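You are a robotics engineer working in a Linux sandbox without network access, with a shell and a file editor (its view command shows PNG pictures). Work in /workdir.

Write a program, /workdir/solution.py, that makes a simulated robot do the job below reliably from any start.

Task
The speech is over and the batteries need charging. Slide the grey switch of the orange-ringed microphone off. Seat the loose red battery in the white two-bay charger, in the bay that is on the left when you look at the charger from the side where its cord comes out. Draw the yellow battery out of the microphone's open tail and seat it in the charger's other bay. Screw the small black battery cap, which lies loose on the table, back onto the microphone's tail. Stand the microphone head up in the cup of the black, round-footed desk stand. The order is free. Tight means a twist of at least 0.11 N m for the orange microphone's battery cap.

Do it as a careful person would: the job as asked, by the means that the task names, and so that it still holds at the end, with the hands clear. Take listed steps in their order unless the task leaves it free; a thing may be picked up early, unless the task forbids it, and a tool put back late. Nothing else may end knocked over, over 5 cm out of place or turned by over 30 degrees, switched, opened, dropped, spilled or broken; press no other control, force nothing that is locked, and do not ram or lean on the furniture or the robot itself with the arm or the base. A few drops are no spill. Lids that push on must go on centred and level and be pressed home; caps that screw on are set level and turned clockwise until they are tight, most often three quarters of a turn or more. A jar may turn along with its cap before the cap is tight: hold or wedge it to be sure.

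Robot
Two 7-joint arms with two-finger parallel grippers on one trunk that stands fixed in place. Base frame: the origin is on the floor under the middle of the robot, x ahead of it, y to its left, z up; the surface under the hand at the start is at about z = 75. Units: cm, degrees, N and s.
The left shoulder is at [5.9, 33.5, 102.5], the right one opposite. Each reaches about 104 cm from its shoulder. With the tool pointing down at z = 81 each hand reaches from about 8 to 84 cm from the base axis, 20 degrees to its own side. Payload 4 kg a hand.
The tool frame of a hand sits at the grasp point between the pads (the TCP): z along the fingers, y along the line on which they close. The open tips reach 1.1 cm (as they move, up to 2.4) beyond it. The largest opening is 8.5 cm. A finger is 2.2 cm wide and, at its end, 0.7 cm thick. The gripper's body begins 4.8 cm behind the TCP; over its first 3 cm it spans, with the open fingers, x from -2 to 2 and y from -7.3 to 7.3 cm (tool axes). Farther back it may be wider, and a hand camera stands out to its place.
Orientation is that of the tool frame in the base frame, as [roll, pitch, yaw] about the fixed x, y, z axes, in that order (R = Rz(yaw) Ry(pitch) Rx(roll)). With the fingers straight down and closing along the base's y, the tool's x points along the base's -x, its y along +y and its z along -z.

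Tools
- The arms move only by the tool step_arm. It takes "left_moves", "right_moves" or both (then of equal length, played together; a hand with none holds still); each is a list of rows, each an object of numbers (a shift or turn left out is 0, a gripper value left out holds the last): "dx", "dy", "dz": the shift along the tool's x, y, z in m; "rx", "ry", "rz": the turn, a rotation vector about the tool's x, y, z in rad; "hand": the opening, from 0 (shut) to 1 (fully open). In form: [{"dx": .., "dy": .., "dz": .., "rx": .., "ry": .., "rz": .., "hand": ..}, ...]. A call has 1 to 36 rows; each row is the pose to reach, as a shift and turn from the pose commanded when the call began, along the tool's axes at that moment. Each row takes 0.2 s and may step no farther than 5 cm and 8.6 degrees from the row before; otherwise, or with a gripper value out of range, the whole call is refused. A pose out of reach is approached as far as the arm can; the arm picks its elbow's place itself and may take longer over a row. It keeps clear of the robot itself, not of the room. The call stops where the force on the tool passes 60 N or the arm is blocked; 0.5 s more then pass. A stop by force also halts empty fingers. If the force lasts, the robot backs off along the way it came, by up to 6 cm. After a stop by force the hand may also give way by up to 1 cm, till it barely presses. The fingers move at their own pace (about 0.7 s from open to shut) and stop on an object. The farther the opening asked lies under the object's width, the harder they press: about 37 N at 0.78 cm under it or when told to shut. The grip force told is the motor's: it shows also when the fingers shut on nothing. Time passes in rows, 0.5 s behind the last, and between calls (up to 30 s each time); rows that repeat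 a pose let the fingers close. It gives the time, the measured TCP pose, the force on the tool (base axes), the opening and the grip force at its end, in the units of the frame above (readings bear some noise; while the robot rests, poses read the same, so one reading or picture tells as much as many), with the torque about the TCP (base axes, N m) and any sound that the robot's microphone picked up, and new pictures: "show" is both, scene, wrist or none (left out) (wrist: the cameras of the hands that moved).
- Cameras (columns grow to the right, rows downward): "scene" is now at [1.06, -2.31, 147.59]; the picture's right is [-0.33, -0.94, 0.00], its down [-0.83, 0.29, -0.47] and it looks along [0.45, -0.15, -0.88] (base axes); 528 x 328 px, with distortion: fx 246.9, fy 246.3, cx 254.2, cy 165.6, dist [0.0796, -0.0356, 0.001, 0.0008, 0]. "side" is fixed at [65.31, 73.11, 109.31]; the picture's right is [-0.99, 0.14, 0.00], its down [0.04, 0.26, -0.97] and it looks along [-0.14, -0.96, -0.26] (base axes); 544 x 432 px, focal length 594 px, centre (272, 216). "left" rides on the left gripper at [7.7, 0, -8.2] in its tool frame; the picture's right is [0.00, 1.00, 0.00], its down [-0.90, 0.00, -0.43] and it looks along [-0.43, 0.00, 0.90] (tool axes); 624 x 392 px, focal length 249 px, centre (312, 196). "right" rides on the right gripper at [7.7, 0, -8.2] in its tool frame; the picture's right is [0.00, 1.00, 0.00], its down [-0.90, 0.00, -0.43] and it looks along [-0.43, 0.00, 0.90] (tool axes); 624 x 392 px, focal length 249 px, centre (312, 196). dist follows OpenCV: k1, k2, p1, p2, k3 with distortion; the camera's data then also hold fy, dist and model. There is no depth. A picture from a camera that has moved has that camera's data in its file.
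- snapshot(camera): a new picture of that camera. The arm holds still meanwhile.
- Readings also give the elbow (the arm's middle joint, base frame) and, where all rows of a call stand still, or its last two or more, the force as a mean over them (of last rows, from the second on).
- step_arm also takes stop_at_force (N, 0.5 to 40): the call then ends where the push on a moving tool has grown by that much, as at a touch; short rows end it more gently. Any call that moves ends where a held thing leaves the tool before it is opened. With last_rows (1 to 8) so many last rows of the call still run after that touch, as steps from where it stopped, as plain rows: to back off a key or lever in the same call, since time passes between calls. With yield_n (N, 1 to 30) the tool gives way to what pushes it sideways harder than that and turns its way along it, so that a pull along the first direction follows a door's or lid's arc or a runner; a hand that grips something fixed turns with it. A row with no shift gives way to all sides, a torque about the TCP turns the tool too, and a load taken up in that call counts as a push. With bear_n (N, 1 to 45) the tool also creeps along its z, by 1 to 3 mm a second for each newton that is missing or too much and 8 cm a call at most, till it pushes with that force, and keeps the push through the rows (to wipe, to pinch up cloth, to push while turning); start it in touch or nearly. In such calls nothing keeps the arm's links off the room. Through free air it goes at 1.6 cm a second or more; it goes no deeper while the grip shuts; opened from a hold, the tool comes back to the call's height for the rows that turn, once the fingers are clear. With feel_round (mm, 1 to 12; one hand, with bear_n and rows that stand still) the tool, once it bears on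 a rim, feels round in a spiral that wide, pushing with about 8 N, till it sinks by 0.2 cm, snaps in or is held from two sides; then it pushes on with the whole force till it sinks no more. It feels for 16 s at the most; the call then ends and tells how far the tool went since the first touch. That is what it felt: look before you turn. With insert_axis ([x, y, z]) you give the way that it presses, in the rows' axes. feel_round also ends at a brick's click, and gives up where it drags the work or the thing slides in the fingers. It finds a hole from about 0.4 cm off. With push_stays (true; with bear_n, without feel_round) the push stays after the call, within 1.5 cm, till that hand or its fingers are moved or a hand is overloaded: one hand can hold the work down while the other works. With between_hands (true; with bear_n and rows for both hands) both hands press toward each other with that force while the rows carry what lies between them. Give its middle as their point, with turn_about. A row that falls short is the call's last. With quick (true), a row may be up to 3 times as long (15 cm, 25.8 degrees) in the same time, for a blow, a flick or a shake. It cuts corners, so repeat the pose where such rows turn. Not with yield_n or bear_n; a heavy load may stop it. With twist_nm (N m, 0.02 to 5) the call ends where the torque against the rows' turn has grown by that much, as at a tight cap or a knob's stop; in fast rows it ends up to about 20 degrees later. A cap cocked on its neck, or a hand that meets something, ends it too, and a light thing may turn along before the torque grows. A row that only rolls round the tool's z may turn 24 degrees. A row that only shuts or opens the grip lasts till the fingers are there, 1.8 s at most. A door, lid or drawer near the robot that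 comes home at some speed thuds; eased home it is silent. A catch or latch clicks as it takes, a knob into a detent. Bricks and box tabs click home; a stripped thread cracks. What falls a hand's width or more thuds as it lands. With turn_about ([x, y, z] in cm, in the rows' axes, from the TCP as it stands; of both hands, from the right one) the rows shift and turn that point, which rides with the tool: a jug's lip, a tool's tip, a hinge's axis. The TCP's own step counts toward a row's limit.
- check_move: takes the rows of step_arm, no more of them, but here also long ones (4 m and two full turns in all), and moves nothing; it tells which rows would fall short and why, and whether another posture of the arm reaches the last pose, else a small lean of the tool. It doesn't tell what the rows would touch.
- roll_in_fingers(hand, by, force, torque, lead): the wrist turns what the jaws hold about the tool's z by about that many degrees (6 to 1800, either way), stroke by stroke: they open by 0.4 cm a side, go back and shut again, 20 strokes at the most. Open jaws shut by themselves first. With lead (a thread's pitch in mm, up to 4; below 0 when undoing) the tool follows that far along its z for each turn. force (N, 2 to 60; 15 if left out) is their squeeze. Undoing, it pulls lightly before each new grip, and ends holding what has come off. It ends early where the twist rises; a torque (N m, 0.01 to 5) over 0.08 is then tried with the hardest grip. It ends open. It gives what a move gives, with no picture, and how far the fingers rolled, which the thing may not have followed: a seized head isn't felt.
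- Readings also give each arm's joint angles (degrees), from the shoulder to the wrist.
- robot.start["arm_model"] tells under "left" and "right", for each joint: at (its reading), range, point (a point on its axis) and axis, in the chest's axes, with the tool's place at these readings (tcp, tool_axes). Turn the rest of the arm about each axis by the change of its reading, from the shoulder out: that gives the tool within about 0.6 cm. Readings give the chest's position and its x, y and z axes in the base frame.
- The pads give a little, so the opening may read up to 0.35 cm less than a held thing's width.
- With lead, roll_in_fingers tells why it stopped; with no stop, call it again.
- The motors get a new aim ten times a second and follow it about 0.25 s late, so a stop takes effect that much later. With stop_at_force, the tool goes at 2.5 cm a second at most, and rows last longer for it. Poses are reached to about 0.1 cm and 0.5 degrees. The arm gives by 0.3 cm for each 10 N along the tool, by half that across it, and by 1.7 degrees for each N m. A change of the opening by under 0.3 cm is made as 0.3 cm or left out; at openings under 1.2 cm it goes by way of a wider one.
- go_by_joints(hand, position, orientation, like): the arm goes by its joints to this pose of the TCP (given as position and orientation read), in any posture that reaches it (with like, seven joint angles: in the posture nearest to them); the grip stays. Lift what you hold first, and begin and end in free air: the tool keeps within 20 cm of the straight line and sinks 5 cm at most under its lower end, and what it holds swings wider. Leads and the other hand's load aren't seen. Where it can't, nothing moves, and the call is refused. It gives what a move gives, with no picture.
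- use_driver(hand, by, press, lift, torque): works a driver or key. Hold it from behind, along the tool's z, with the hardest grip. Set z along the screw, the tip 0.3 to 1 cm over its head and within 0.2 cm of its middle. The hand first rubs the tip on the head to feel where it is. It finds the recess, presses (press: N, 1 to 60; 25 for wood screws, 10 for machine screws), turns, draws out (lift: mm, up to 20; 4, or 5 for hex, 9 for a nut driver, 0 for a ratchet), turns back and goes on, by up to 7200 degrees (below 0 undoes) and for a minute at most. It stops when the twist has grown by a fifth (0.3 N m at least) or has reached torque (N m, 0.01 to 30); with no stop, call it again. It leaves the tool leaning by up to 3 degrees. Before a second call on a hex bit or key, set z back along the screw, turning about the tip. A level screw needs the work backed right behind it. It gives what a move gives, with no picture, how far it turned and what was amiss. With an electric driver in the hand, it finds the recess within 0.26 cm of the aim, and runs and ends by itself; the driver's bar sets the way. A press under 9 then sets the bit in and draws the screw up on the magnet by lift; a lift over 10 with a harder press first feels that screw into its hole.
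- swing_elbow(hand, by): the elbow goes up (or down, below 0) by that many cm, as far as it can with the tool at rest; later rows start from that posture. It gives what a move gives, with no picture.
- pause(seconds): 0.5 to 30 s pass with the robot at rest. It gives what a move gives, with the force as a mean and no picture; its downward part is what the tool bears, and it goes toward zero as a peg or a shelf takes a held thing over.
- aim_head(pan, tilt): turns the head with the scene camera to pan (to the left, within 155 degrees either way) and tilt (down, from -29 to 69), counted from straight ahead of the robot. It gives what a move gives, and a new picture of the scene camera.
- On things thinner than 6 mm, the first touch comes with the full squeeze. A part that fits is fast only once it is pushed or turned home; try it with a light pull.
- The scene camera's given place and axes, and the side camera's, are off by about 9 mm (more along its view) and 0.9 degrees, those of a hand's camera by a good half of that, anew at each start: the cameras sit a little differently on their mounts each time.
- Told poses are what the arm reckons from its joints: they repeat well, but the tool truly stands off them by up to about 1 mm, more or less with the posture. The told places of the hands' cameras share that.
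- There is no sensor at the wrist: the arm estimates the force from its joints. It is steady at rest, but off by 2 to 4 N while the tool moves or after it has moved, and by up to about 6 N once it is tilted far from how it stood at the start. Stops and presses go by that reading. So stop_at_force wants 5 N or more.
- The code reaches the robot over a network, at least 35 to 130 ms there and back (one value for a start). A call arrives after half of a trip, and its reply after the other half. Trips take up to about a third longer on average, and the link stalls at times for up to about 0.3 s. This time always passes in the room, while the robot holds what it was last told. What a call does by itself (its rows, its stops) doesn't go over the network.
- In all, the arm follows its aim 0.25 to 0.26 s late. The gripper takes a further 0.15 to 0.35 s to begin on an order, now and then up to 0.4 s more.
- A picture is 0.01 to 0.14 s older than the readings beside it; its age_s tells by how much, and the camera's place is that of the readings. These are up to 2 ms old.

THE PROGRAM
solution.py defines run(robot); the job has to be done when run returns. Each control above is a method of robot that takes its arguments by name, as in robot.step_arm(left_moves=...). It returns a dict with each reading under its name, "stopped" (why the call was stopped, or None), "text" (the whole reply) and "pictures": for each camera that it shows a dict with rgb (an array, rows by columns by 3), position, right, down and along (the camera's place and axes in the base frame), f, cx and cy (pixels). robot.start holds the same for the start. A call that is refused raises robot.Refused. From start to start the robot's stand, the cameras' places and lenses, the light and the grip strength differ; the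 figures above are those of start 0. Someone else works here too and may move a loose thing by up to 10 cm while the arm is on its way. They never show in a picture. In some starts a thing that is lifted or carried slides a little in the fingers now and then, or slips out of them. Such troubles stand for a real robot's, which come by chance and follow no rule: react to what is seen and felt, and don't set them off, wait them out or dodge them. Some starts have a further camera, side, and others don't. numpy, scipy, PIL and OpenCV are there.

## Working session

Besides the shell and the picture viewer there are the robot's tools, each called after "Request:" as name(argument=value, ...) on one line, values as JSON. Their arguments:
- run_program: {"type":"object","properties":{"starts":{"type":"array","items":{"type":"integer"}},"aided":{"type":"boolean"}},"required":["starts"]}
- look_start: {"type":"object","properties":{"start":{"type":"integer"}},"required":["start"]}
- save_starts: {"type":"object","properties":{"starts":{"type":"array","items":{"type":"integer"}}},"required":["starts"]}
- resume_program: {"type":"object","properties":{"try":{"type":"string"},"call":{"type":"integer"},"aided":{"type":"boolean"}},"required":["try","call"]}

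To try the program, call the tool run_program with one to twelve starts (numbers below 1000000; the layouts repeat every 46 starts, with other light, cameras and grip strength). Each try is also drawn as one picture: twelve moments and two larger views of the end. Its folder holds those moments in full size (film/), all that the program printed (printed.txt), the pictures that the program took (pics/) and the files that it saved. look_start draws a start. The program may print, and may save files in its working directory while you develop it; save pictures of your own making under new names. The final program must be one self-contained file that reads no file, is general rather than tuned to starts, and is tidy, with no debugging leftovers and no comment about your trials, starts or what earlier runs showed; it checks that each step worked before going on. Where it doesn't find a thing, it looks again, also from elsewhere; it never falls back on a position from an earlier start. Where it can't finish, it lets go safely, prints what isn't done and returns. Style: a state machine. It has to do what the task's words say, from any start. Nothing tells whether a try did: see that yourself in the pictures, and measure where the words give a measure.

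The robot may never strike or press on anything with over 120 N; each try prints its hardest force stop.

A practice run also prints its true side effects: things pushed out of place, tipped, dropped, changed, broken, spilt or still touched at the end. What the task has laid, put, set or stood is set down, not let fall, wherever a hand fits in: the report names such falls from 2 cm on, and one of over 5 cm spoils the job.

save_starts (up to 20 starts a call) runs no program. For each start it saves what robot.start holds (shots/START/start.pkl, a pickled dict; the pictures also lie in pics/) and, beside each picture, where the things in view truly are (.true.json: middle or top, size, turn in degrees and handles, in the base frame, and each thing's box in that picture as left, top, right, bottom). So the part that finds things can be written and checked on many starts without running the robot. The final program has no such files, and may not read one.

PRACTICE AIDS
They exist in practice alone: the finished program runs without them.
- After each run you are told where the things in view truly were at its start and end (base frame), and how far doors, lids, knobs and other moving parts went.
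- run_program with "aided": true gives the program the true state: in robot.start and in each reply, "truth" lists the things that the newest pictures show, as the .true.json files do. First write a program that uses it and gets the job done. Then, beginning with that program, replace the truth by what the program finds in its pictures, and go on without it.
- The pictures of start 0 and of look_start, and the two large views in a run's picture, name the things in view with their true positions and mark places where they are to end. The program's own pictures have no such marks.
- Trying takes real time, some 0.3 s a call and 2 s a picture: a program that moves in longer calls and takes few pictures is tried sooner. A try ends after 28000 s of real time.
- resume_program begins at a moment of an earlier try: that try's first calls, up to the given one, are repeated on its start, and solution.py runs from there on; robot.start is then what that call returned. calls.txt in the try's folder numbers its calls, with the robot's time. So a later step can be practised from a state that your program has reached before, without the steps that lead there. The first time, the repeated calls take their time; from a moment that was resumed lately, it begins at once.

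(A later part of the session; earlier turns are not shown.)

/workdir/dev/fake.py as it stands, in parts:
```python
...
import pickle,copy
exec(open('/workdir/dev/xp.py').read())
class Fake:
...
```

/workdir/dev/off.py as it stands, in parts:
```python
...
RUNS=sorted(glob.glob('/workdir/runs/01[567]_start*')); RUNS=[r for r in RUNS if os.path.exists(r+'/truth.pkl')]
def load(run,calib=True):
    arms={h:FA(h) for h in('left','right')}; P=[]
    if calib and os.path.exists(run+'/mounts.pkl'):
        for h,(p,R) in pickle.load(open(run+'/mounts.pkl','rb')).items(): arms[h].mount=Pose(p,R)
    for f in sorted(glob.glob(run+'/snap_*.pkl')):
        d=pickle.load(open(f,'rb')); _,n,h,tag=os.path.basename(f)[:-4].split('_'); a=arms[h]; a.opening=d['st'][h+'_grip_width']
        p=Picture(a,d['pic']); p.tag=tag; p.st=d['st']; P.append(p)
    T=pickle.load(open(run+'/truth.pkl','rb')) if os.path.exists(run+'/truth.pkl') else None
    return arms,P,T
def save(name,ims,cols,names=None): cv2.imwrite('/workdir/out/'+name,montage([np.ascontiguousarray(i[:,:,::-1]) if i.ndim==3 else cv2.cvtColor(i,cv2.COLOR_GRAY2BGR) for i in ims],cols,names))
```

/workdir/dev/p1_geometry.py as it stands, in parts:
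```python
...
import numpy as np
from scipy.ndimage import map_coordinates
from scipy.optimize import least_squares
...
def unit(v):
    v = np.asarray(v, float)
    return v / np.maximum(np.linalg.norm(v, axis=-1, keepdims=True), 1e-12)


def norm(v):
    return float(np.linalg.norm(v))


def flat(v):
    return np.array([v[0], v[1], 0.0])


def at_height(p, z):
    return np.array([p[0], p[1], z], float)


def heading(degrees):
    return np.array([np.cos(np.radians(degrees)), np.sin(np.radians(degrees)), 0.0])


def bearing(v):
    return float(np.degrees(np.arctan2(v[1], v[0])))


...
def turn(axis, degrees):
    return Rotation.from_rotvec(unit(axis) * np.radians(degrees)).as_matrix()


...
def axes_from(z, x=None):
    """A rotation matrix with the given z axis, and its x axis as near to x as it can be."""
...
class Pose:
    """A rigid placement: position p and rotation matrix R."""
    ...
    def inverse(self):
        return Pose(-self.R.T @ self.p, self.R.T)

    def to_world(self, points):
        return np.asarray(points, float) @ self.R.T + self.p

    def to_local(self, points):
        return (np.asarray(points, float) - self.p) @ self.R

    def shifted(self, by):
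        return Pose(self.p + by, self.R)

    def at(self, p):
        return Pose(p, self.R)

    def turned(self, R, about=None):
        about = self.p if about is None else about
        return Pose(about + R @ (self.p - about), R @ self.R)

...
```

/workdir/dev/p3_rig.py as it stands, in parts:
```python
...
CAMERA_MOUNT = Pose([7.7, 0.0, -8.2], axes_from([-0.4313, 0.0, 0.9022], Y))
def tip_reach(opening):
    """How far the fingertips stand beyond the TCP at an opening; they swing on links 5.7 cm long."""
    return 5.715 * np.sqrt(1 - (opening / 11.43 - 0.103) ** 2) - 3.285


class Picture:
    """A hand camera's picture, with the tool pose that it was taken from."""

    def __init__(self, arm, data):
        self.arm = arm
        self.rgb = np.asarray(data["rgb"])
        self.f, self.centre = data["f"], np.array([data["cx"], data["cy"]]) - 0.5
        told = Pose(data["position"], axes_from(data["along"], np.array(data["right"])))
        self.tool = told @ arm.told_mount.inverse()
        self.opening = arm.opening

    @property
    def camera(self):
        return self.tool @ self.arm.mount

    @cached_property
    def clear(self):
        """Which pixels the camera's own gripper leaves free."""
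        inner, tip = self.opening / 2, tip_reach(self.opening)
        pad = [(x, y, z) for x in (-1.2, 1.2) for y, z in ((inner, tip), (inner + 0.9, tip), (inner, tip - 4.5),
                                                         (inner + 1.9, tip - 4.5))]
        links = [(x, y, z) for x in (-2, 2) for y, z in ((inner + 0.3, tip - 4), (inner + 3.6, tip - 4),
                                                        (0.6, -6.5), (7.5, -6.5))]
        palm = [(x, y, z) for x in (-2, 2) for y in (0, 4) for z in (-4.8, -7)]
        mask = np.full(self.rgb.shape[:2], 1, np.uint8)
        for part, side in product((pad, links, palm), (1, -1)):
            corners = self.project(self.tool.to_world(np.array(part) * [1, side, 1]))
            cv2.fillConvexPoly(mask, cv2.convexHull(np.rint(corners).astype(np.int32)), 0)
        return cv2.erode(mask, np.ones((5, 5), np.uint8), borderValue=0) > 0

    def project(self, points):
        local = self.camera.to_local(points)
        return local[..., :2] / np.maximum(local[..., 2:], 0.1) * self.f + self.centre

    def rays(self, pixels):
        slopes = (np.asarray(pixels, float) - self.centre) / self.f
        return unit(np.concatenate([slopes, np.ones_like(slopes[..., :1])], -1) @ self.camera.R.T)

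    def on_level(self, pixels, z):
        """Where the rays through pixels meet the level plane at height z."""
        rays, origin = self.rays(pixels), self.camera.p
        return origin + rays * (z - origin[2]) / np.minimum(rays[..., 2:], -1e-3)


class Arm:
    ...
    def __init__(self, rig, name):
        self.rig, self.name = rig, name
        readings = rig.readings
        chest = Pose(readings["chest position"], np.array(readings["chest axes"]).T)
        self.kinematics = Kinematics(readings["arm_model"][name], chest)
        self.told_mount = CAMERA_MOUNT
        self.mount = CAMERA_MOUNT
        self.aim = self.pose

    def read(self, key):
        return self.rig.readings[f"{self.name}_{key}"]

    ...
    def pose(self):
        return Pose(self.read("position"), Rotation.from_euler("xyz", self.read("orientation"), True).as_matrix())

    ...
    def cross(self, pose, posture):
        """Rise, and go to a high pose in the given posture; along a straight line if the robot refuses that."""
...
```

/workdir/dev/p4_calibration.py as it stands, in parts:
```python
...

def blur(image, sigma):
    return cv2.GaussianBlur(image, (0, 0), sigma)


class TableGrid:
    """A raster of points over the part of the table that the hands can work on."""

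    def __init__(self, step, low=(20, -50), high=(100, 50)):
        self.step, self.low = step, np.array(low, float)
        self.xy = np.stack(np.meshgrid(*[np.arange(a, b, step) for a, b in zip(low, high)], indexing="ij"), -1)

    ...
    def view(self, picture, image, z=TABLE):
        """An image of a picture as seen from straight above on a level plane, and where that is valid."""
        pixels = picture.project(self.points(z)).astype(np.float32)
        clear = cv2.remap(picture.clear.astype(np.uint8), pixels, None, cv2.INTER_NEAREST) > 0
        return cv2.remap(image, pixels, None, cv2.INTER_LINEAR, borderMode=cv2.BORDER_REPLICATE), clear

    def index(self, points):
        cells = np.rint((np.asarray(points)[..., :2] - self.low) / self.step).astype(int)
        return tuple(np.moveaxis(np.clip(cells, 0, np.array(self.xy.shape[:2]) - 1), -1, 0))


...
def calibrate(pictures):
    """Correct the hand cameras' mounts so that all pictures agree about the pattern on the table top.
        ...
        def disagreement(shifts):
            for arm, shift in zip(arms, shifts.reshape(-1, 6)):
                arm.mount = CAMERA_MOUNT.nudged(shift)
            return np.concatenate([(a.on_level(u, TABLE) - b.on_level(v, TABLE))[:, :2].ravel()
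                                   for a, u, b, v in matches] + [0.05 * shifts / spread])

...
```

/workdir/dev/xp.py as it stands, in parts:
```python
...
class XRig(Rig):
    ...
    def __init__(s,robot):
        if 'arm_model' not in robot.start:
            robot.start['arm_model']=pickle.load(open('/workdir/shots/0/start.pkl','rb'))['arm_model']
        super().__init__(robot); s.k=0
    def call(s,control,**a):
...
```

```bash
cd /workdir; python3 - <<'EOF'
s=open('/workdir/dev/p3_rig.py').read()
s=s.replace('''        told = Pose(data["position"], axes_from(data["along"], np.array(data["right"])))
        self.tool = told @ arm.told_mount.inverse()
        self.opening = arm.opening
''','''        self.tool, self.opening = arm.pose, arm.opening
''').replace('''        self.told_mount = CAMERA_MOUNT
        self.mount = CAMERA_MOUNT
''','''        camera = readings["pictures"][name]
        told = Pose(camera["position"], axes_from(camera["along"], np.array(camera["right"])))
        self.mount = self.told_mount = self.pose.inverse() @ told
''')
open('/workdir/dev/p3_rig.py','w').write(s)
s=open('/workdir/dev/p4_calibration.py').read()
s=s.replace("CAMERA_MOUNT.nudged","arm.told_mount.nudged")
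open('/workdir/dev/p4_calibration.py','w').write(s)
s=open('/workdir/dev/off.py').read()
s=s.replace("a.opening=d['st'][h+'_grip_width']","a.opening=d['st'][h+'_grip_width']; a.pose=Pose(d['st'][h+'_position'],Rotation.from_euler('xyz',d['st'][h+'_orientation'],True).as_matrix())")
open('/workdir/dev/off.py','w').write(s)
s=open('/workdir/dev/xp.py').read()
s=s.replace("        super().__init__(robot); s.k=0","        if not all(h in robot.start.get('pictures',{}) for h in('left','right')): robot.start['pictures']={h:robot.snapshot(camera=h)['pictures'][h] for h in('left','right')}\n        super().__init__(robot); s.k=0")
open('/workdir/dev/xp.py','w').write(s)
EOF
cat > /tmp/t.py <<'EOF'
exec(open('/workdir/dev/off.py').read())
for r in RUNS:
    arms,P,T=load(r,False); e=calibrate(P[:8]); print(r[-7:],round(e,3),end='; ')
    pickle.dump({h:(a.mount.p,a.mount.R) for h,a in arms.items()},open(r+'/mounts.pkl','wb'))
def ortho(p,c,z,half=6.5,step=0.03):
    g=TableGrid(step,c[:2]-half,c[:2]+half); im,_=g.view(p,p.rgb,z); im=im.copy(); n=im.shape[0]
    for k in np.arange(-6,7):
        i=int(round((k+half)/step)); im[i,::4]=(0,255,0) if k else (255,0,255); im[::4,i]=(0,255,0) if k else (255,0,255)
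    return im
ims=[]
for r in (RUNS[8],RUNS[9],RUNS[7]):
    arms,P,T=load(r); D={p.tag:p for p in P}
    ims+=[ortho(D['charger'],T['cell charger'],76.8),ortho(D['chargershut'],T['cell charger'],76.8)]
    p=D['chargershut']; im=p.rgb.copy(); im[~p.clear]=im[~p.clear]//2+[0,60,0]; ims.append(cv2.resize(im,None,fx=.69,fy=.69))
ims[5]=P[0].rgb.copy(); ims[5][~P[0].clear]=ims[5][~P[0].clear]//2+[0,60,0]; ims[5]=cv2.resize(ims[5],None,fx=.69,fy=.69)
p=D['red']; ims[8]=p.rgb.copy(); ims[8][~p.clear]=ims[8][~p.clear]//2+[0,60,0]; ims[8]=cv2.resize(ims[8],None,fx=.69,fy=.69)
save('a.png',ims,3)
EOF
python3 /tmp/t.py
```

```text
_start1 0.043; _start2 0.036; _start3 0.052; _start4 0.029; _start5 0.027; _start6 0.028; _start7 0.035; start16 0.035; start22 0.027; start38 0.033; start48 0.042; start57 0.041; start58 0.042; 
```

View /workdir/out/a.png

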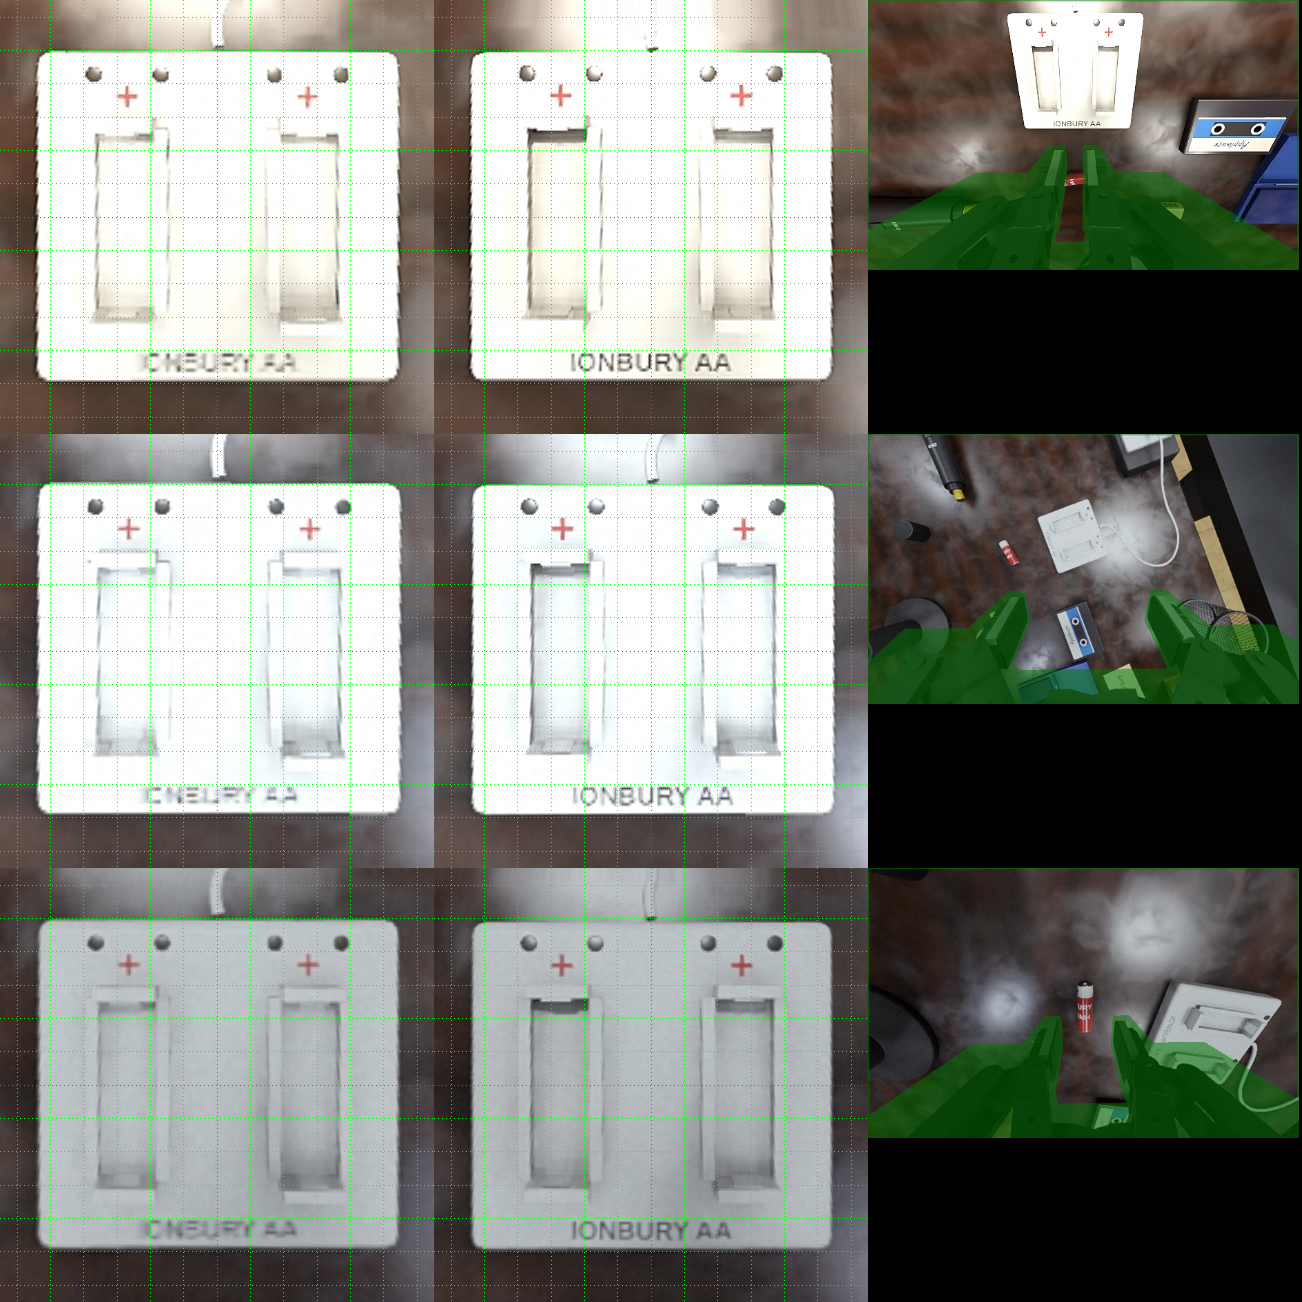

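```bash
cd /workdir; python3 - <<'EOF'
s=open('/workdir/dev/p3_rig.py').read()
s=s.replace('''((inner + 0.3, tip - 4), (inner + 3.6, tip - 4),
                                                        (0.6, -6.5), (7.5, -6.5))]''','''((inner, tip - 4.3), (inner + 2.4, tip - 4.7),
                                                        (0.6, -6.5), (5.8 + inner / 4, -6.5))]''')
open('/workdir/dev/p3_rig.py','w').write(s)
EOF
cat > /tmp/t.py <<'EOF'
exec(open('/workdir/dev/off.py').read())
def plane(p,o,u,v,ur,vr,step=0.02,gain=1):
    a,b=np.meshgrid(np.arange(*ur,step),np.arange(*vr,step)); px=p.project(o+a[...,None]*u+b[...,None]*v).astype(np.float32)
    im=np.clip(cv2.remap(p.rgb,px,None,cv2.INTER_CUBIC)*float(gain),0,255).astype(np.uint8)
    for k in np.arange(np.ceil(ur[0]),ur[1]): im[::5,int(round((k-ur[0])/step))]=(0,255,0) if k%5 else (255,0,255)
    for k in np.arange(np.ceil(vr[0]),vr[1]): im[int(round((k-vr[0])/step)),::5]=(0,255,0) if k%5 else (255,0,255)
    return im
arms,P,T=load(RUNS[8]); D={p.tag:p for p in P}
m=T['orange-ringed microphone']; z=unit([0,-1,.052]); o=m-z*10.25
rows=[plane(D[t],o,z,X,(-2.5,21.5),(-2.7,2.7),0.017,1.3) for t in('body2','tail')]
c=T['red']; z=heading(-80)
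cap=T["orange microphone's battery cap"]; st=T['microphone desk stand']
def side(p,o,ur,vr,step,g):
    d=unit(flat(p.camera.p-o)); return plane(p,o,np.cross(Z,d),-Z,ur,vr,step,g)
r3=[plane(D['red'],c,z,np.cross(Z,z),(-3.2,3.2),(-2.7,2.7),0.017),plane(D['cap'],at_height(cap,78.6),X,Y,(-2.7,2.7),(-2.7,2.7),.017,2),plane(D['stand'],at_height(st,84.5),X,Y,(-2.7,2.7),(-2.7,2.7),.017,2)]
r3=np.hstack(r3); W=rows[0].shape[1]; r3=np.pad(r3,((0,0),(0,W-r3.shape[1]),(0,0)))
st0=at_height(st,75)
r4=np.hstack([plane(D['stand'],at_height(st,76),X,Y,(-7,7),(-7,7),.035,2),side(P[1],st0,(-7,7),(-11,3),.035,2),side(P[5],at_height(cap,75),(-3.5,3.5),(-5.5,1.5),.0175,2)]); r4=np.pad(r4,((0,0),(0,W-r4.shape[1]),(0,0)))
save('a.png',[np.vstack(rows+[r3,r4])],1)
EOF
python3 /tmp/t.py
```

```text
(no output)
```

View /workdir/out/a.png

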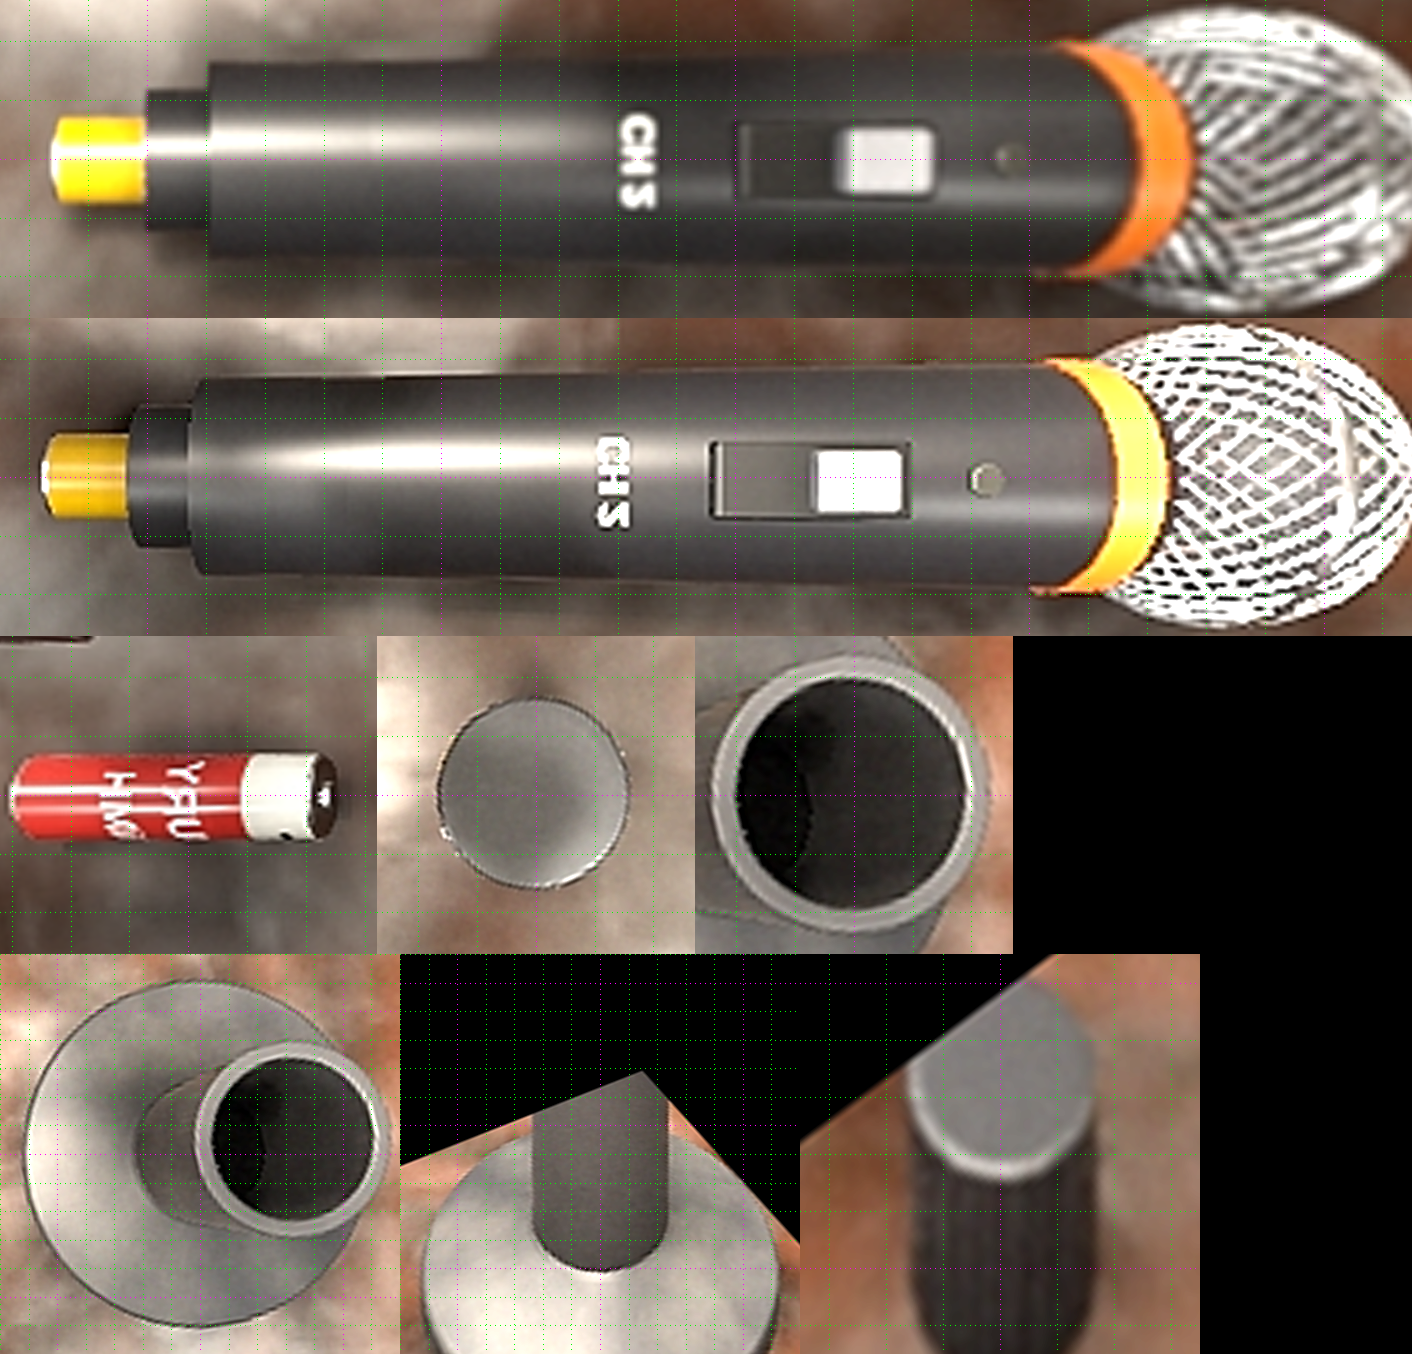

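```bash
cd /workdir; python3 - <<'EOF'
s=open('/workdir/dev/p4_calibration.py').read()
s=s.replace('''def blur(image, sigma):
    return cv2.GaussianBlur(image, (0, 0), sigma)


''','')
open('/workdir/dev/p4_calibration.py','w').write(s)
s=open('/workdir/dev/p3_rig.py').read()
s=s.replace('''class Picture:''','''def blur(image, sigma):
    return cv2.GaussianBlur(image, (0, 0), sigma)


def sample(image, pixels, how=cv2.INTER_LINEAR):
    """The image's values at a two-dimensional array of pixel positions; zero outside it."""
    return cv2.remap(image, np.clip(pixels, -99, 9999).astype(np.float32), None, how)


class Picture:''')
s=s.replace('''    def project(self, points):''','''    @cached_property
    def edges(self):
        """Sharp edges in brightness or colour, as vectors up to 1 long at twice the angle of their normal."""
        rgb = self.rgb.astype(np.float32)
        grey = rgb.mean(2)
        level = blur(grey, 5) + 25
        power, field = 0, 0
        for channel in (blur(grey, 0.7), blur(rgb[..., 0] - rgb[..., 2], 1.1), blur(rgb[..., 0] - rgb[..., 1], 1.1)):
            gx, gy = cv2.Scharr(channel, -1, 1, 0) / level, cv2.Scharr(channel, -1, 0, 1) / level
            usual = np.median((gx * gx + gy * gy)[self.clear]) + 1e-3
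            power = power + (gx * gx + gy * gy) / usual
            field = field + np.dstack([gx * gx - gy * gy, 2 * gx * gy]) / usual
        field = field / (cv2.dilate(power, np.ones((5, 5), np.uint8)) + 16)[..., None]
        return (field - 0.7 * blur(field, 4)) * self.clear[..., None]

    def sees(self, points):
        return sample(self.clear.astype(np.uint8), self.project(points)[None], cv2.INTER_NEAREST)[0] > 0

    def colours(self, points):
        """The colours at those of the points that are in view."""
        return sample(self.rgb, self.project(points)[None])[0][self.sees(points)].astype(float)

    def project(self, points):''')
open('/workdir/dev/p3_rig.py','w').write(s)
EOF
cat > dev/p5_shapes.py <<'EOF'
# ---------------------------------------------------------------- shapes, and fitting them to pictures

def circle(centre, radius, spacing, R=np.eye(3)):
    """Points and tangents of a circle about the z axis of R."""
    angles = np.linspace(0, 2 * np.pi, max(8, int(2 * np.pi * radius / spacing)), endpoint=False)
    spokes = np.column_stack([np.cos(angles), np.sin(angles), 0 * angles]) @ R.T
    return centre + radius * spokes, np.cross(R[:, 2], spokes)


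def line(a, b, spacing):
    """Points and tangents of a straight edge."""
    a, b = np.array(a, float), np.array(b, float)
    n = max(1, round(norm(b - a) / spacing))
    return a + np.outer((np.arange(n) + 0.5) / n, b - a), np.tile(unit(b - a), (n, 1))


class Shape:
    """A solid that can tell which of its edges are seen from where."""

    def outline(self, eye, spacing):
        points, tangents = map(np.vstack, zip(*self.edges(eye, spacing)))
        on_the_way = points[:, None] + unit(eye - points)[:, None] * np.geomspace(0.15, 14, 14)[:, None]
        seen = ~self.contains(on_the_way).any(1)
        return points[seen], tangents[seen]


class Turned(Shape):
    """A solid of revolution about z: the corners (z, radius) of its profile, rings marked on it, maybe a ball."""

    def __init__(self, profile, rings=(), ball=None):
        self.profile, self.ball = np.array(profile, float), ball
        self.rings = list(profile) + list(rings)

    def radius(self, z):
        return np.interp(z, *self.profile.T, left=0, right=0)

    def contains(self, points):
        inside = np.hypot(points[..., 0], points[..., 1]) < self.radius(points[..., 2]) - 0.03
        if self.ball:
            inside |= np.linalg.norm(points - self.ball[0] * Z, axis=-1) < self.ball[1] - 0.03
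        return inside

    def edges(self, eye, spacing):
        for z, radius in self.rings:
            yield circle(z * Z, radius, spacing)
        for (z0, r0), (z1, r1) in zip(self.profile, self.profile[1:]):
            if z1 - z0 > 0.5:
                cosine = (r0 + (r1 - r0) / (z1 - z0) * (eye[2] - z0)) / max(norm(eye[:2]), 1e-6)
                for side in (1, -1) if abs(cosine) < 0.9 else ():
                    spoke = heading(bearing(eye) + side * np.degrees(np.arccos(cosine)))
                    yield line(z0 * Z + r0 * spoke, z1 * Z + r1 * spoke, spacing)
        if self.ball:
            centre, radius = self.ball[0] * Z, self.ball[1]
            sine = min(radius / norm(eye - centre), 0.99)
            yield circle(centre + unit(eye - centre) * radius * sine, radius * np.sqrt(1 - sine ** 2), spacing,
                         axes_from(eye - centre))


class Charger(Shape):
    """Origin on the table, x toward the cord."""

    HALF, TOP = np.array([5.0, 5.5]), 1.8
    PLUS_MARKS = np.array([[3.63, 2.7, TOP], [3.63, -2.7, TOP]])

    def contains(self, points):
        return (np.abs(points[..., :2]) < self.HALF - 0.1).all(-1) & (points[..., 2] < self.TOP - 0.05)

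    def edges(self, eye, spacing):
        for z, inset in ((0.05, 0.0), (self.TOP, 0.07)):
            x, y = self.HALF - inset
            for side in (1, -1):
                yield line((side * x, 0.6 - y, z), (side * x, y - 0.6, z), spacing)
                yield line((0.6 - x, side * y, z), (x - 0.6, side * y, z), spacing)
        for y in (-3.7, -1.7, 1.7, 3.7):
            yield circle(np.array([4.3, y, self.TOP + 0.03]), 0.24, spacing)


CELL = Turned([(-2.5, 0.7), (2.4, 0.7)], rings=[(1.35, 0.7)])
CAP = Turned([(-1.75, 1.63), (1.8, 1.65)])
MICROPHONE = Turned([(0, 1.2), (1.05, 1.2), (1.06, 1.65), (15.2, 1.93), (16.1, 2.0)], ball=(18.0, 2.5))
STAND = Turned([(0, 6.2), (1.0, 6.15), (1.5, 2.35), (9.5, 2.35)], rings=[(9.5, 1.95)])
CHARGER = Charger()


def trace(shape, pose, picture, density=3.0):
    """The shape's visible edges: points in space, and their normals in the picture."""
    eye = pose.to_local(picture.camera.p)
    points, tangents = shape.outline(eye, density * norm(eye) / picture.f)
    points = pose.to_world(points)
    along = unit(picture.project(points + 0.01 * tangents @ pose.R.T) - picture.project(points))
    return points, along[:, ::-1] * [1, -1]


def agreement(field, pixels, normals, how=cv2.INTER_LINEAR):
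    """How well edges at pixels (one row for each normal) lie across their normals."""
    doubled = np.column_stack([normals[:, 0] ** 2 - normals[:, 1] ** 2, 2 * normals[:, 0] * normals[:, 1]])
    return (sample(field, pixels, how) * doubled[:, None]).sum(-1)


ON_TABLE = np.array([[1, 0, 0, 0, 0, 0], [0, 1, 0, 0, 0, 0], [0, 0, 0, 0, 0, 1]], float)


def fit(shape, pose, pictures, freedoms):
    """Move a shape so that its outline lies on the pictures' edges. Each freedom is the farthest that it may
    go in one way: a shift and a turn (radians) about its origin, in base axes.
    Gives the pose and how well it agrees with the pictures (0 to about 0.7)."""
    random = np.random.default_rng(0)
    freedoms, quality = np.array(freedoms, float), 0.0
    for count in (2500, 400):
        slopes, profiles, traced = [], [], []
        for picture in pictures:
            points, normals = trace(shape, pose, picture)
            seen = picture.sees(points)
            if seen.sum() > 8:
                points, normals = points[seen], normals[seen]
                pixels = picture.project(points)
                motions = freedoms[:, None, :3] + np.cross(freedoms[:, None, 3:], points - pose.p)
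                slopes.append(((picture.project(points + 0.01 * motions) - pixels) * normals).sum(-1) / 0.01)
                traced.append((picture, pixels, normals))
        if not traced:
            return pose, 0.0
        slopes = np.hstack(slopes)
        reach = int(min(np.abs(slopes).sum(0).max(), 60)) + 4
        offsets = np.arange(-4 * reach, 4 * reach + 1) / 4
        for picture, pixels, normals in traced:
            across = pixels[:, None] + offsets[:, None] * normals[:, None]
            profiles.append(agreement(picture.edges, across, normals, cv2.INTER_CUBIC))
        profiles = np.vstack(profiles).astype(np.float32)
        pixel = 1 / np.maximum(np.sqrt((slopes ** 2).mean(1)), 1)
        rows = np.arange(len(profiles))
        trials = random.uniform(-1, 1, (count, len(freedoms)))
        for spread in (2.0, 1.4, 1.0, 0.7, 0.5, 0.35, 0.25, 0.15):
            smooth = gaussian_filter1d(profiles, 3 * spread, axis=1)
            columns = np.clip(np.rint(4 * (trials @ slopes + reach)).astype(int), 0, 8 * reach)
            scores = smooth[rows, columns].mean(1) - 0.002 * (trials ** 2).sum(1)
            best = trials[np.argsort(-scores)[:int(8 + 20 * spread)]]
            trials = np.repeat(best, 8, 0)
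            trials = np.vstack([best, trials + random.normal(size=trials.shape) * pixel * 0.7 * spread])
        step = best[:4].mean(0) @ freedoms
        pose = pose.turned(Rotation.from_rotvec(step[3:]).as_matrix()).shifted(step[:3])
        freedoms, quality = freedoms * np.minimum(2.5 * pixel, 1)[:, None], float(scores.max())
    return pose, quality


def scan(shape, pose, pictures, grid):
    """A map of how well the pictures agree with the shape when it is shifted to each point of a grid."""
    total, count = np.zeros((2, *grid.xy.shape[:2]))
    places, tile = grid.points(pose.p[2]), int(7 / grid.step)
    for picture in pictures:
        field, clear = blur(picture.edges, 1.4), picture.clear.astype(np.uint8)
        for i, j in product(*[range(0, size, tile) for size in total.shape]):
            block = places[i:i + tile, j:j + tile]
            shifts = block.reshape(-1, 3) - block.mean((0, 1))
            if picture.sees(block.reshape(-1, 3)).any():
                points, normals = trace(shape, pose.at(block.mean((0, 1))), picture, density=4.5)
                pixels = picture.project(points[:, None] + shifts)
                total[i:i + tile, j:j + tile] += agreement(field, pixels, normals).mean(0).reshape(block.shape[:2])
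                count[i:i + tile, j:j + tile] += sample(clear, pixels, cv2.INTER_NEAREST).mean(0).reshape(block.shape[:2])
    return total / (count + 0.7)


def peaks(image, grid, number, apart=2.0):
    """The places of a map's highest peaks."""
    size = 2 * int(apart / grid.step) + 1
    tops = np.argwhere((image == cv2.dilate(image, np.ones((size, size), np.uint8))) & (image > 0))
    return [grid.xy[i, j] for i, j in tops[np.argsort(-image[tuple(tops.T)])[:number]]]
EOF
sed -i 's/from scipy.ndimage import map_coordinates/from scipy.ndimage import gaussian_filter1d/' dev/p1_geometry.py
cat >> dev/off.py <<'EOF'
def truths(run,T,P):
    m=T['orange-ringed microphone'].copy(); z=unit([0,-1,.052]); m[1]=np.round(m[1]+.27)-.27
    return dict(mic=Pose(m-z*10.25-[0,0,m[2]-77.09],axes_from(z,Z)),red=Pose(T['red'],axes_from(heading(-80),Z)),cap=Pose(T["orange microphone's battery cap"],axes_from(-Z)),
      stand=Pose(at_height(T['microphone desk stand'],75)),charger=Pose(at_height(T['cell charger'],75),turn(Z,180)))
def draw(p,items,scale=2,crop=None,gain=1):
    im=np.clip(cv2.resize(p.rgb,None,fx=scale,fy=scale,interpolation=cv2.INTER_CUBIC)*float(gain),0,255).astype(np.uint8); allp=[]
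    for sh,pose in items:
        pts,_=trace(sh,pose,p); px=(p.project(pts)+.5)*scale-.5; allp.append(px)
        for x,y in px:
            if abs(x)<5000 and abs(y)<5000: cv2.circle(im,(int(round(x)),int(round(y))),1 if scale>2 else 0,(0,255,0),-1)
    if crop:
        c=np.vstack(allp); c=((c.min(0)+c.max(0))/2).astype(int); im=cv2.getRectSubPix(im,crop,(float(c[0]),float(c[1])))
    return im
EOF
cat > /tmp/t.py <<'EOF'
exec(open('/workdir/dev/off.py').read())
for r in RUNS:
    arms,P,T=load(r); G=truths(r,T,P); S=P[:8]; o=[]
    for name,sh in(('cap',CAP),('stand',STAND)):
        t=time.time(); grid=TableGrid(0.4); M=scan(sh,G[name],S,grid); pk=peaks(M,grid,4)
        res=[]
        for xy in pk:
            pose,q=fit(sh,G[name].at([*xy,G[name].p[2]]),S,ON_TABLE[:2]*0.6); res.append(f"{M[grid.index(xy)]:.2f}/{q:.2f}"+(f"*{(pose.p-G[name].p)[:2]}" if norm(pose.p-G[name].p)<1 else ''))
        o.append(f"{name} {' '.join(res)} {time.time()-t:.0f}s")
    print(r[-7:],*o)
EOF
python3 /tmp/t.py
```

```text
_start1 cap 0.17/0.56*[-0.01  0.03] 0.08/0.33 0.08/0.60 0.08/0.23 1s stand 0.18/0.42*[-0.1   0.03] 0.05/0.09 0.04/0.08 0.04/0.07 3s
_start2 cap 0.24/0.54*[-0.04 -0.09] 0.09/0.23 0.08/0.18 0.08/0.26 1s stand 0.16/0.41*[-0.   -0.11] 0.05/0.10 0.05/0.26 0.04/0.09 3s
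_start3 cap 0.23/0.41*[ 0.13 -0.13] 0.08/0.21 0.08/0.11 0.07/0.11 1s stand 0.14/0.35*[ 0.31 -0.14] 0.04/0.15 0.04/0.08 0.03/0.10 3s
_start4 cap 0.22/0.54*[-0.07 -0.03] 0.07/0.23 0.07/0.13 0.07/0.10 1s stand 0.16/0.40*[-0.08 -0.07] 0.04/0.09 0.04/0.09 0.04/0.09 2s
_start5 cap 0.23/0.51*[ 0.1 -0. ] 0.07/0.22 0.07/0.13 0.06/0.14 1s stand 0.15/0.42*[0.07 0.04] 0.04/0.08 0.04/0.10 0.04/0.08 3s
_start6 cap 0.19/0.55*[-0.01 -0.01] 0.08/0.10 0.08/0.12 0.07/0.16 1s stand 0.20/0.39*[-0.07 -0.07] 0.05/0.09 0.04/0.07 0.04/0.06 3s
_start7 cap 0.25/0.53*[ 0.03 -0.07] 0.08/0.19 0.08/0.24 0.08/0.17 1s stand 0.16/0.40*[-0.01 -0.05] 0.06/0.11 0.05/0.08 0.05/0.18 3s
start16 cap 0.18/0.53*[-0.1   0.01] 0.07/0.14 0.07/0.10 0.06/0.14 1s stand 0.17/0.35*[-0.1  -0.02] 0.05/0.09 0.03/0.10 0.03/0.06 3s
start22 cap 0.28/0.58*[-0.05 -0.03] 0.08/0.18 0.07/0.22 0.07/0.11 1s stand 0.16/0.42*[-0.07 -0.05] 0.05/0.11 0.05/0.12 0.05/0.09 3s
start38 cap 0.18/0.55*[0.06 0.01] 0.08/0.10 0.07/0.19 0.07/0.11 1s stand 0.19/0.44*[0.06 0.03] 0.04/0.10 0.04/0.07 0.04/0.12 3s
start48 cap 0.23/0.50*[-0.14  0.14] 0.10/0.20 0.09/0.41 0.08/0.20 1s stand 0.16/0.37*[-0.18 -0.02] 0.05/0.10 0.05/0.25 0.04/0.32 3s
start57 cap 0.20/0.55*[-0.1  -0.04] 0.09/0.56 0.08/0.10 0.08/0.14 1s stand 0.16/0.37*[-0.1  -0.11] 0.05/0.09 0.04/0.08 0.04/0.10 3s
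start58 cap 0.24/0.55*[0.13 0.02] 0.09/0.19 0.08/0.10 0.07/0.28 1s stand 0.16/0.38*[0.07 0.08] 0.05/0.10 0.05/0.30 0.05/0.10 3s
```

```bash
cd /workdir; cat > /tmp/t.py <<'EOF'
exec(open('/workdir/dev/off.py').read())
class Pads(Shape):
    def __init__(s,w): s.w=w
    def contains(s,p): return np.zeros(p.shape[:-1],bool)
    def edges(s,eye,sp):
        t=tip_reach(s.w)
        for y in(s.w/2,-s.w/2):
            yield line((1.1,y,t-.1),(1.1,y,t-3.6),sp); yield line((-1.1,y,t-.1),(-1.1,y,t-3.6),sp); yield line((-1,y,t),(1,y,t),sp)
ims=[]
for r in RUNS[5:]:
    arms,P,T=load(r); o=[]
    for h in('left','right'):
        E=[]
        for p in P:
            if p.arm.name!=h or p.opening<3: continue
            p.__dict__['clear']=np.ones(p.rgb.shape[:2],bool)
            f,q=fit(Pads(p.opening),p.tool,[p],np.hstack([p.tool.R.T*.3,np.zeros((3,3))])); E.append([*p.tool.to_local(f.p),q])
        o+=[np.median(E,0),np.std(E,0)[:3]]
    print(r[-7:],*o)
    ims.append(draw(P[11],[(Pads(P[11].opening),P[11].tool)],3,(700,300),1.5))
save('a.png',ims[:6],2)
EOF
python3 /tmp/t.py
```

```text
_start6 [ 0.01 -0.01 -0.02  0.43] [0.11 0.01 0.02] [0.1  0.02 0.01 0.45] [0.03 0.   0.02]
_start7 [ 0.2   0.02 -0.1   0.46] [0.06 0.   0.02] [-0.03 -0.04 -0.1   0.4 ] [0.09 0.   0.01]
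start16 [0.18 0.   0.01 0.4 ] [0.11 0.01 0.03] [-0.01  0.04  0.07  0.41] [0.08 0.   0.02]
start22 [-0.04  0.02 -0.02  0.49] [0.02 0.   0.03] [ 0.16  0.01 -0.03  0.44] [0.03 0.01 0.02]
start38 [ 0.04  0.03 -0.13  0.43] [0.1  0.   0.03] [ 0.22 -0.   -0.09  0.41] [0.08 0.   0.01]
start48 [ 0.14 -0.05  0.15  0.42] [0.09 0.01 0.03] [0.16 0.1  0.2  0.41] [0.03 0.01 0.03]
start57 [-0.02 -0.04  0.08  0.46] [0.11 0.   0.05] [-0.08  0.03  0.1   0.41] [0.11 0.01 0.01]
start58 [ 0.16  0.03 -0.11  0.48] [0.06 0.01 0.02] [ 0.04 -0.02 -0.07  0.45] [0.01 0.   0.02]
```

View /workdir/out/a.png

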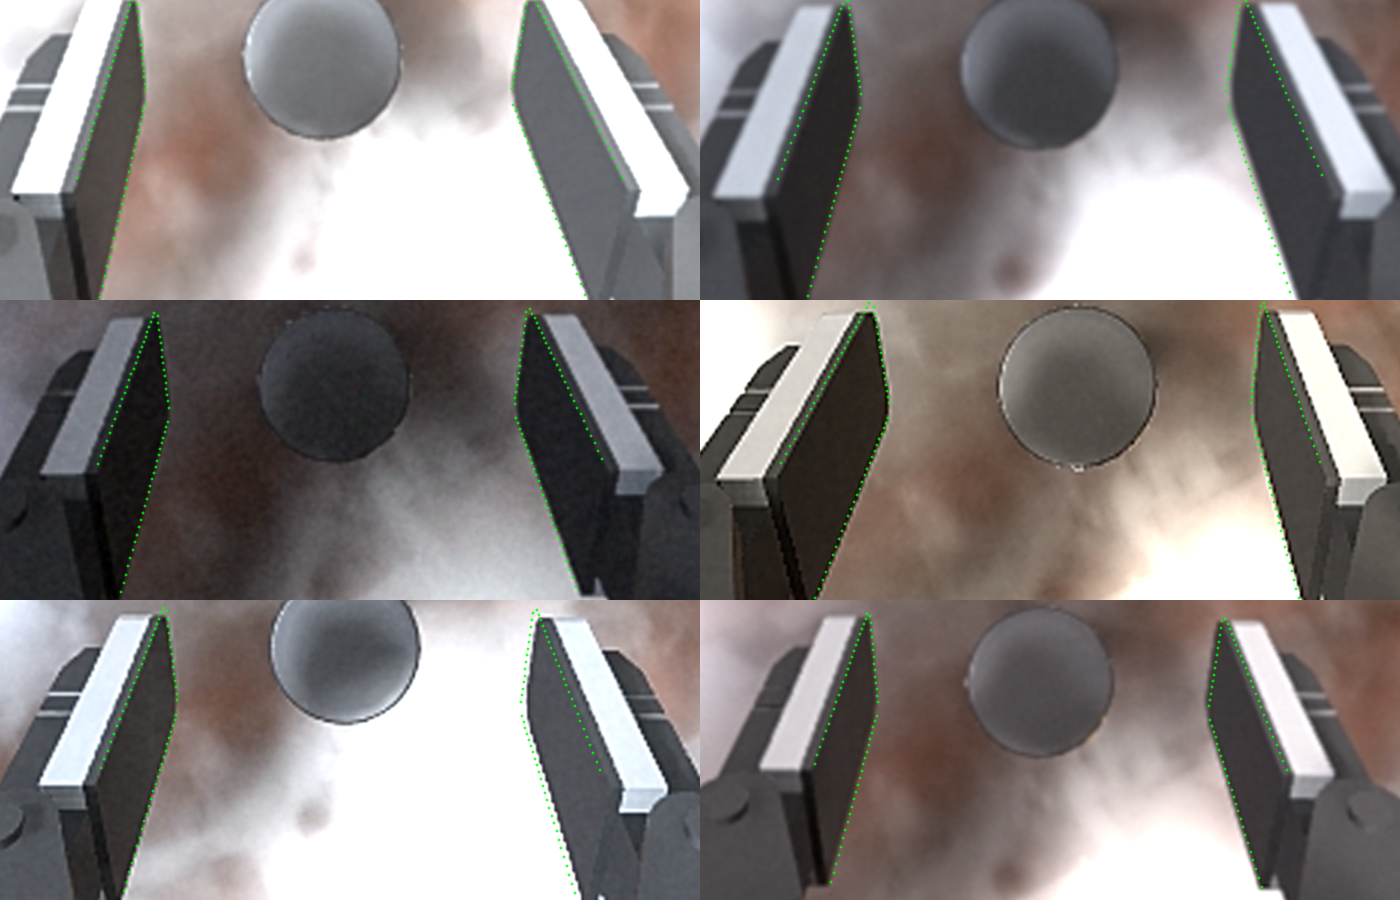

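```bash
cd /workdir; git init -q 2>/dev/null; mv dev/p4_calibration.py dev/p5_calibration.py; mv dev/p5_shapes.py dev/p4_shapes.py; cat > /tmp/t.py <<'EOF'
exec(open('/workdir/dev/off.py').read())
def mk(par):
    a,b,L,dt,hw=par
    class Pads(Shape):
        def __init__(s,w): s.w=w
        def contains(s,p): return np.zeros(p.shape[:-1],bool)
        def edges(s,eye,sp):
            t=tip_reach(s.w)+dt; i=s.w/2
            for k in(1,-1):
                yield line((1.1,k*(i+a),t-.1),(1.1,k*(i+a),t-L+.1),sp); yield line((1.1,k*(i+b),t-.1),(1.1,k*(i+b),t-L+.1),sp)
                yield line((-hw,k*i,t-.1),(-hw,k*i,t-L+.1),sp); yield line((-1,k*i,t),(1,k*i,t),sp)
                yield line((1.1,k*(i+a+.05),t),(1.1,k*(i+b-.05),t),sp/2); yield line((1.1,k*(i+a+.05),t-L),(1.1,k*(i+b-.05),t-L),sp/2)
    return Pads
D=[]
for r in RUNS:
    arms,P,T=load(r)
    for S in(P[:4],P[4:8]):
        for p in S: p.__dict__['clear']=np.ones(p.rgb.shape[:2],bool)
        p=S[0]; p.__dict__['edges']=np.mean([q.edges for q in S],0); D.append(p)
def ev(par):
    E=[]
    for p in D:
        f,q=fit(mk(par)(p.opening),p.tool,[p],np.hstack([p.tool.R.T*.3,np.zeros((3,3))])); E.append([*p.tool.to_local(f.p),q])
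    return np.array(E)
par=np.array([.13,.75,3.75,0,1.1]); np.set_printoptions(precision=3)
for it in range(2):
  for k in(0,1,2,4):
    c=[]
    for d in(-.04,0,.04): q=par.copy(); q[k]+=d; c.append(ev(q)[:,3].mean())
    par[k]+=np.clip(.04*.5*(c[0]-c[2])/min(c[0]-2*c[1]+c[2],-1e-4),-.08,.08)
E=ev(par); print(par,E.mean(0),E.std(0)); print(E.reshape(-1,8))
EOF
python3 /tmp/t.py; rm -rf .git
```

```text
[0.153 0.683 3.691 0.    1.053] [-0.025  0.006 -0.017  0.59 ] [0.048 0.037 0.086 0.029]
[[-0.049  0.037 -0.037  0.583 -0.12  -0.063  0.031  0.602]
 [-0.007  0.002  0.026  0.593 -0.015  0.018  0.002  0.602]
 [-0.096  0.09  -0.027  0.559  0.079 -0.008 -0.103  0.503]
 [ 0.037 -0.024  0.001  0.608 -0.069 -0.007  0.012  0.581]
 [-0.003  0.02  -0.114  0.609  0.049 -0.034 -0.107  0.618]
 [ 0.001 -0.01  -0.028  0.623 -0.079  0.011  0.004  0.553]
 [ 0.008  0.03  -0.097  0.579 -0.024 -0.046 -0.125  0.597]
 [-0.03   0.01   0.011  0.6   -0.023  0.036  0.06   0.589]
 [-0.051  0.02  -0.032  0.599 -0.032  0.007 -0.027  0.58 ]
 [ 0.019  0.029 -0.129  0.617  0.022 -0.006 -0.084  0.599]
 [-0.084 -0.04   0.144  0.621 -0.047  0.092  0.217  0.526]
 [-0.04  -0.045  0.082  0.62  -0.107  0.026  0.08   0.606]
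 [-0.02   0.031 -0.121  0.569  0.03  -0.016 -0.093  0.61 ]]
```

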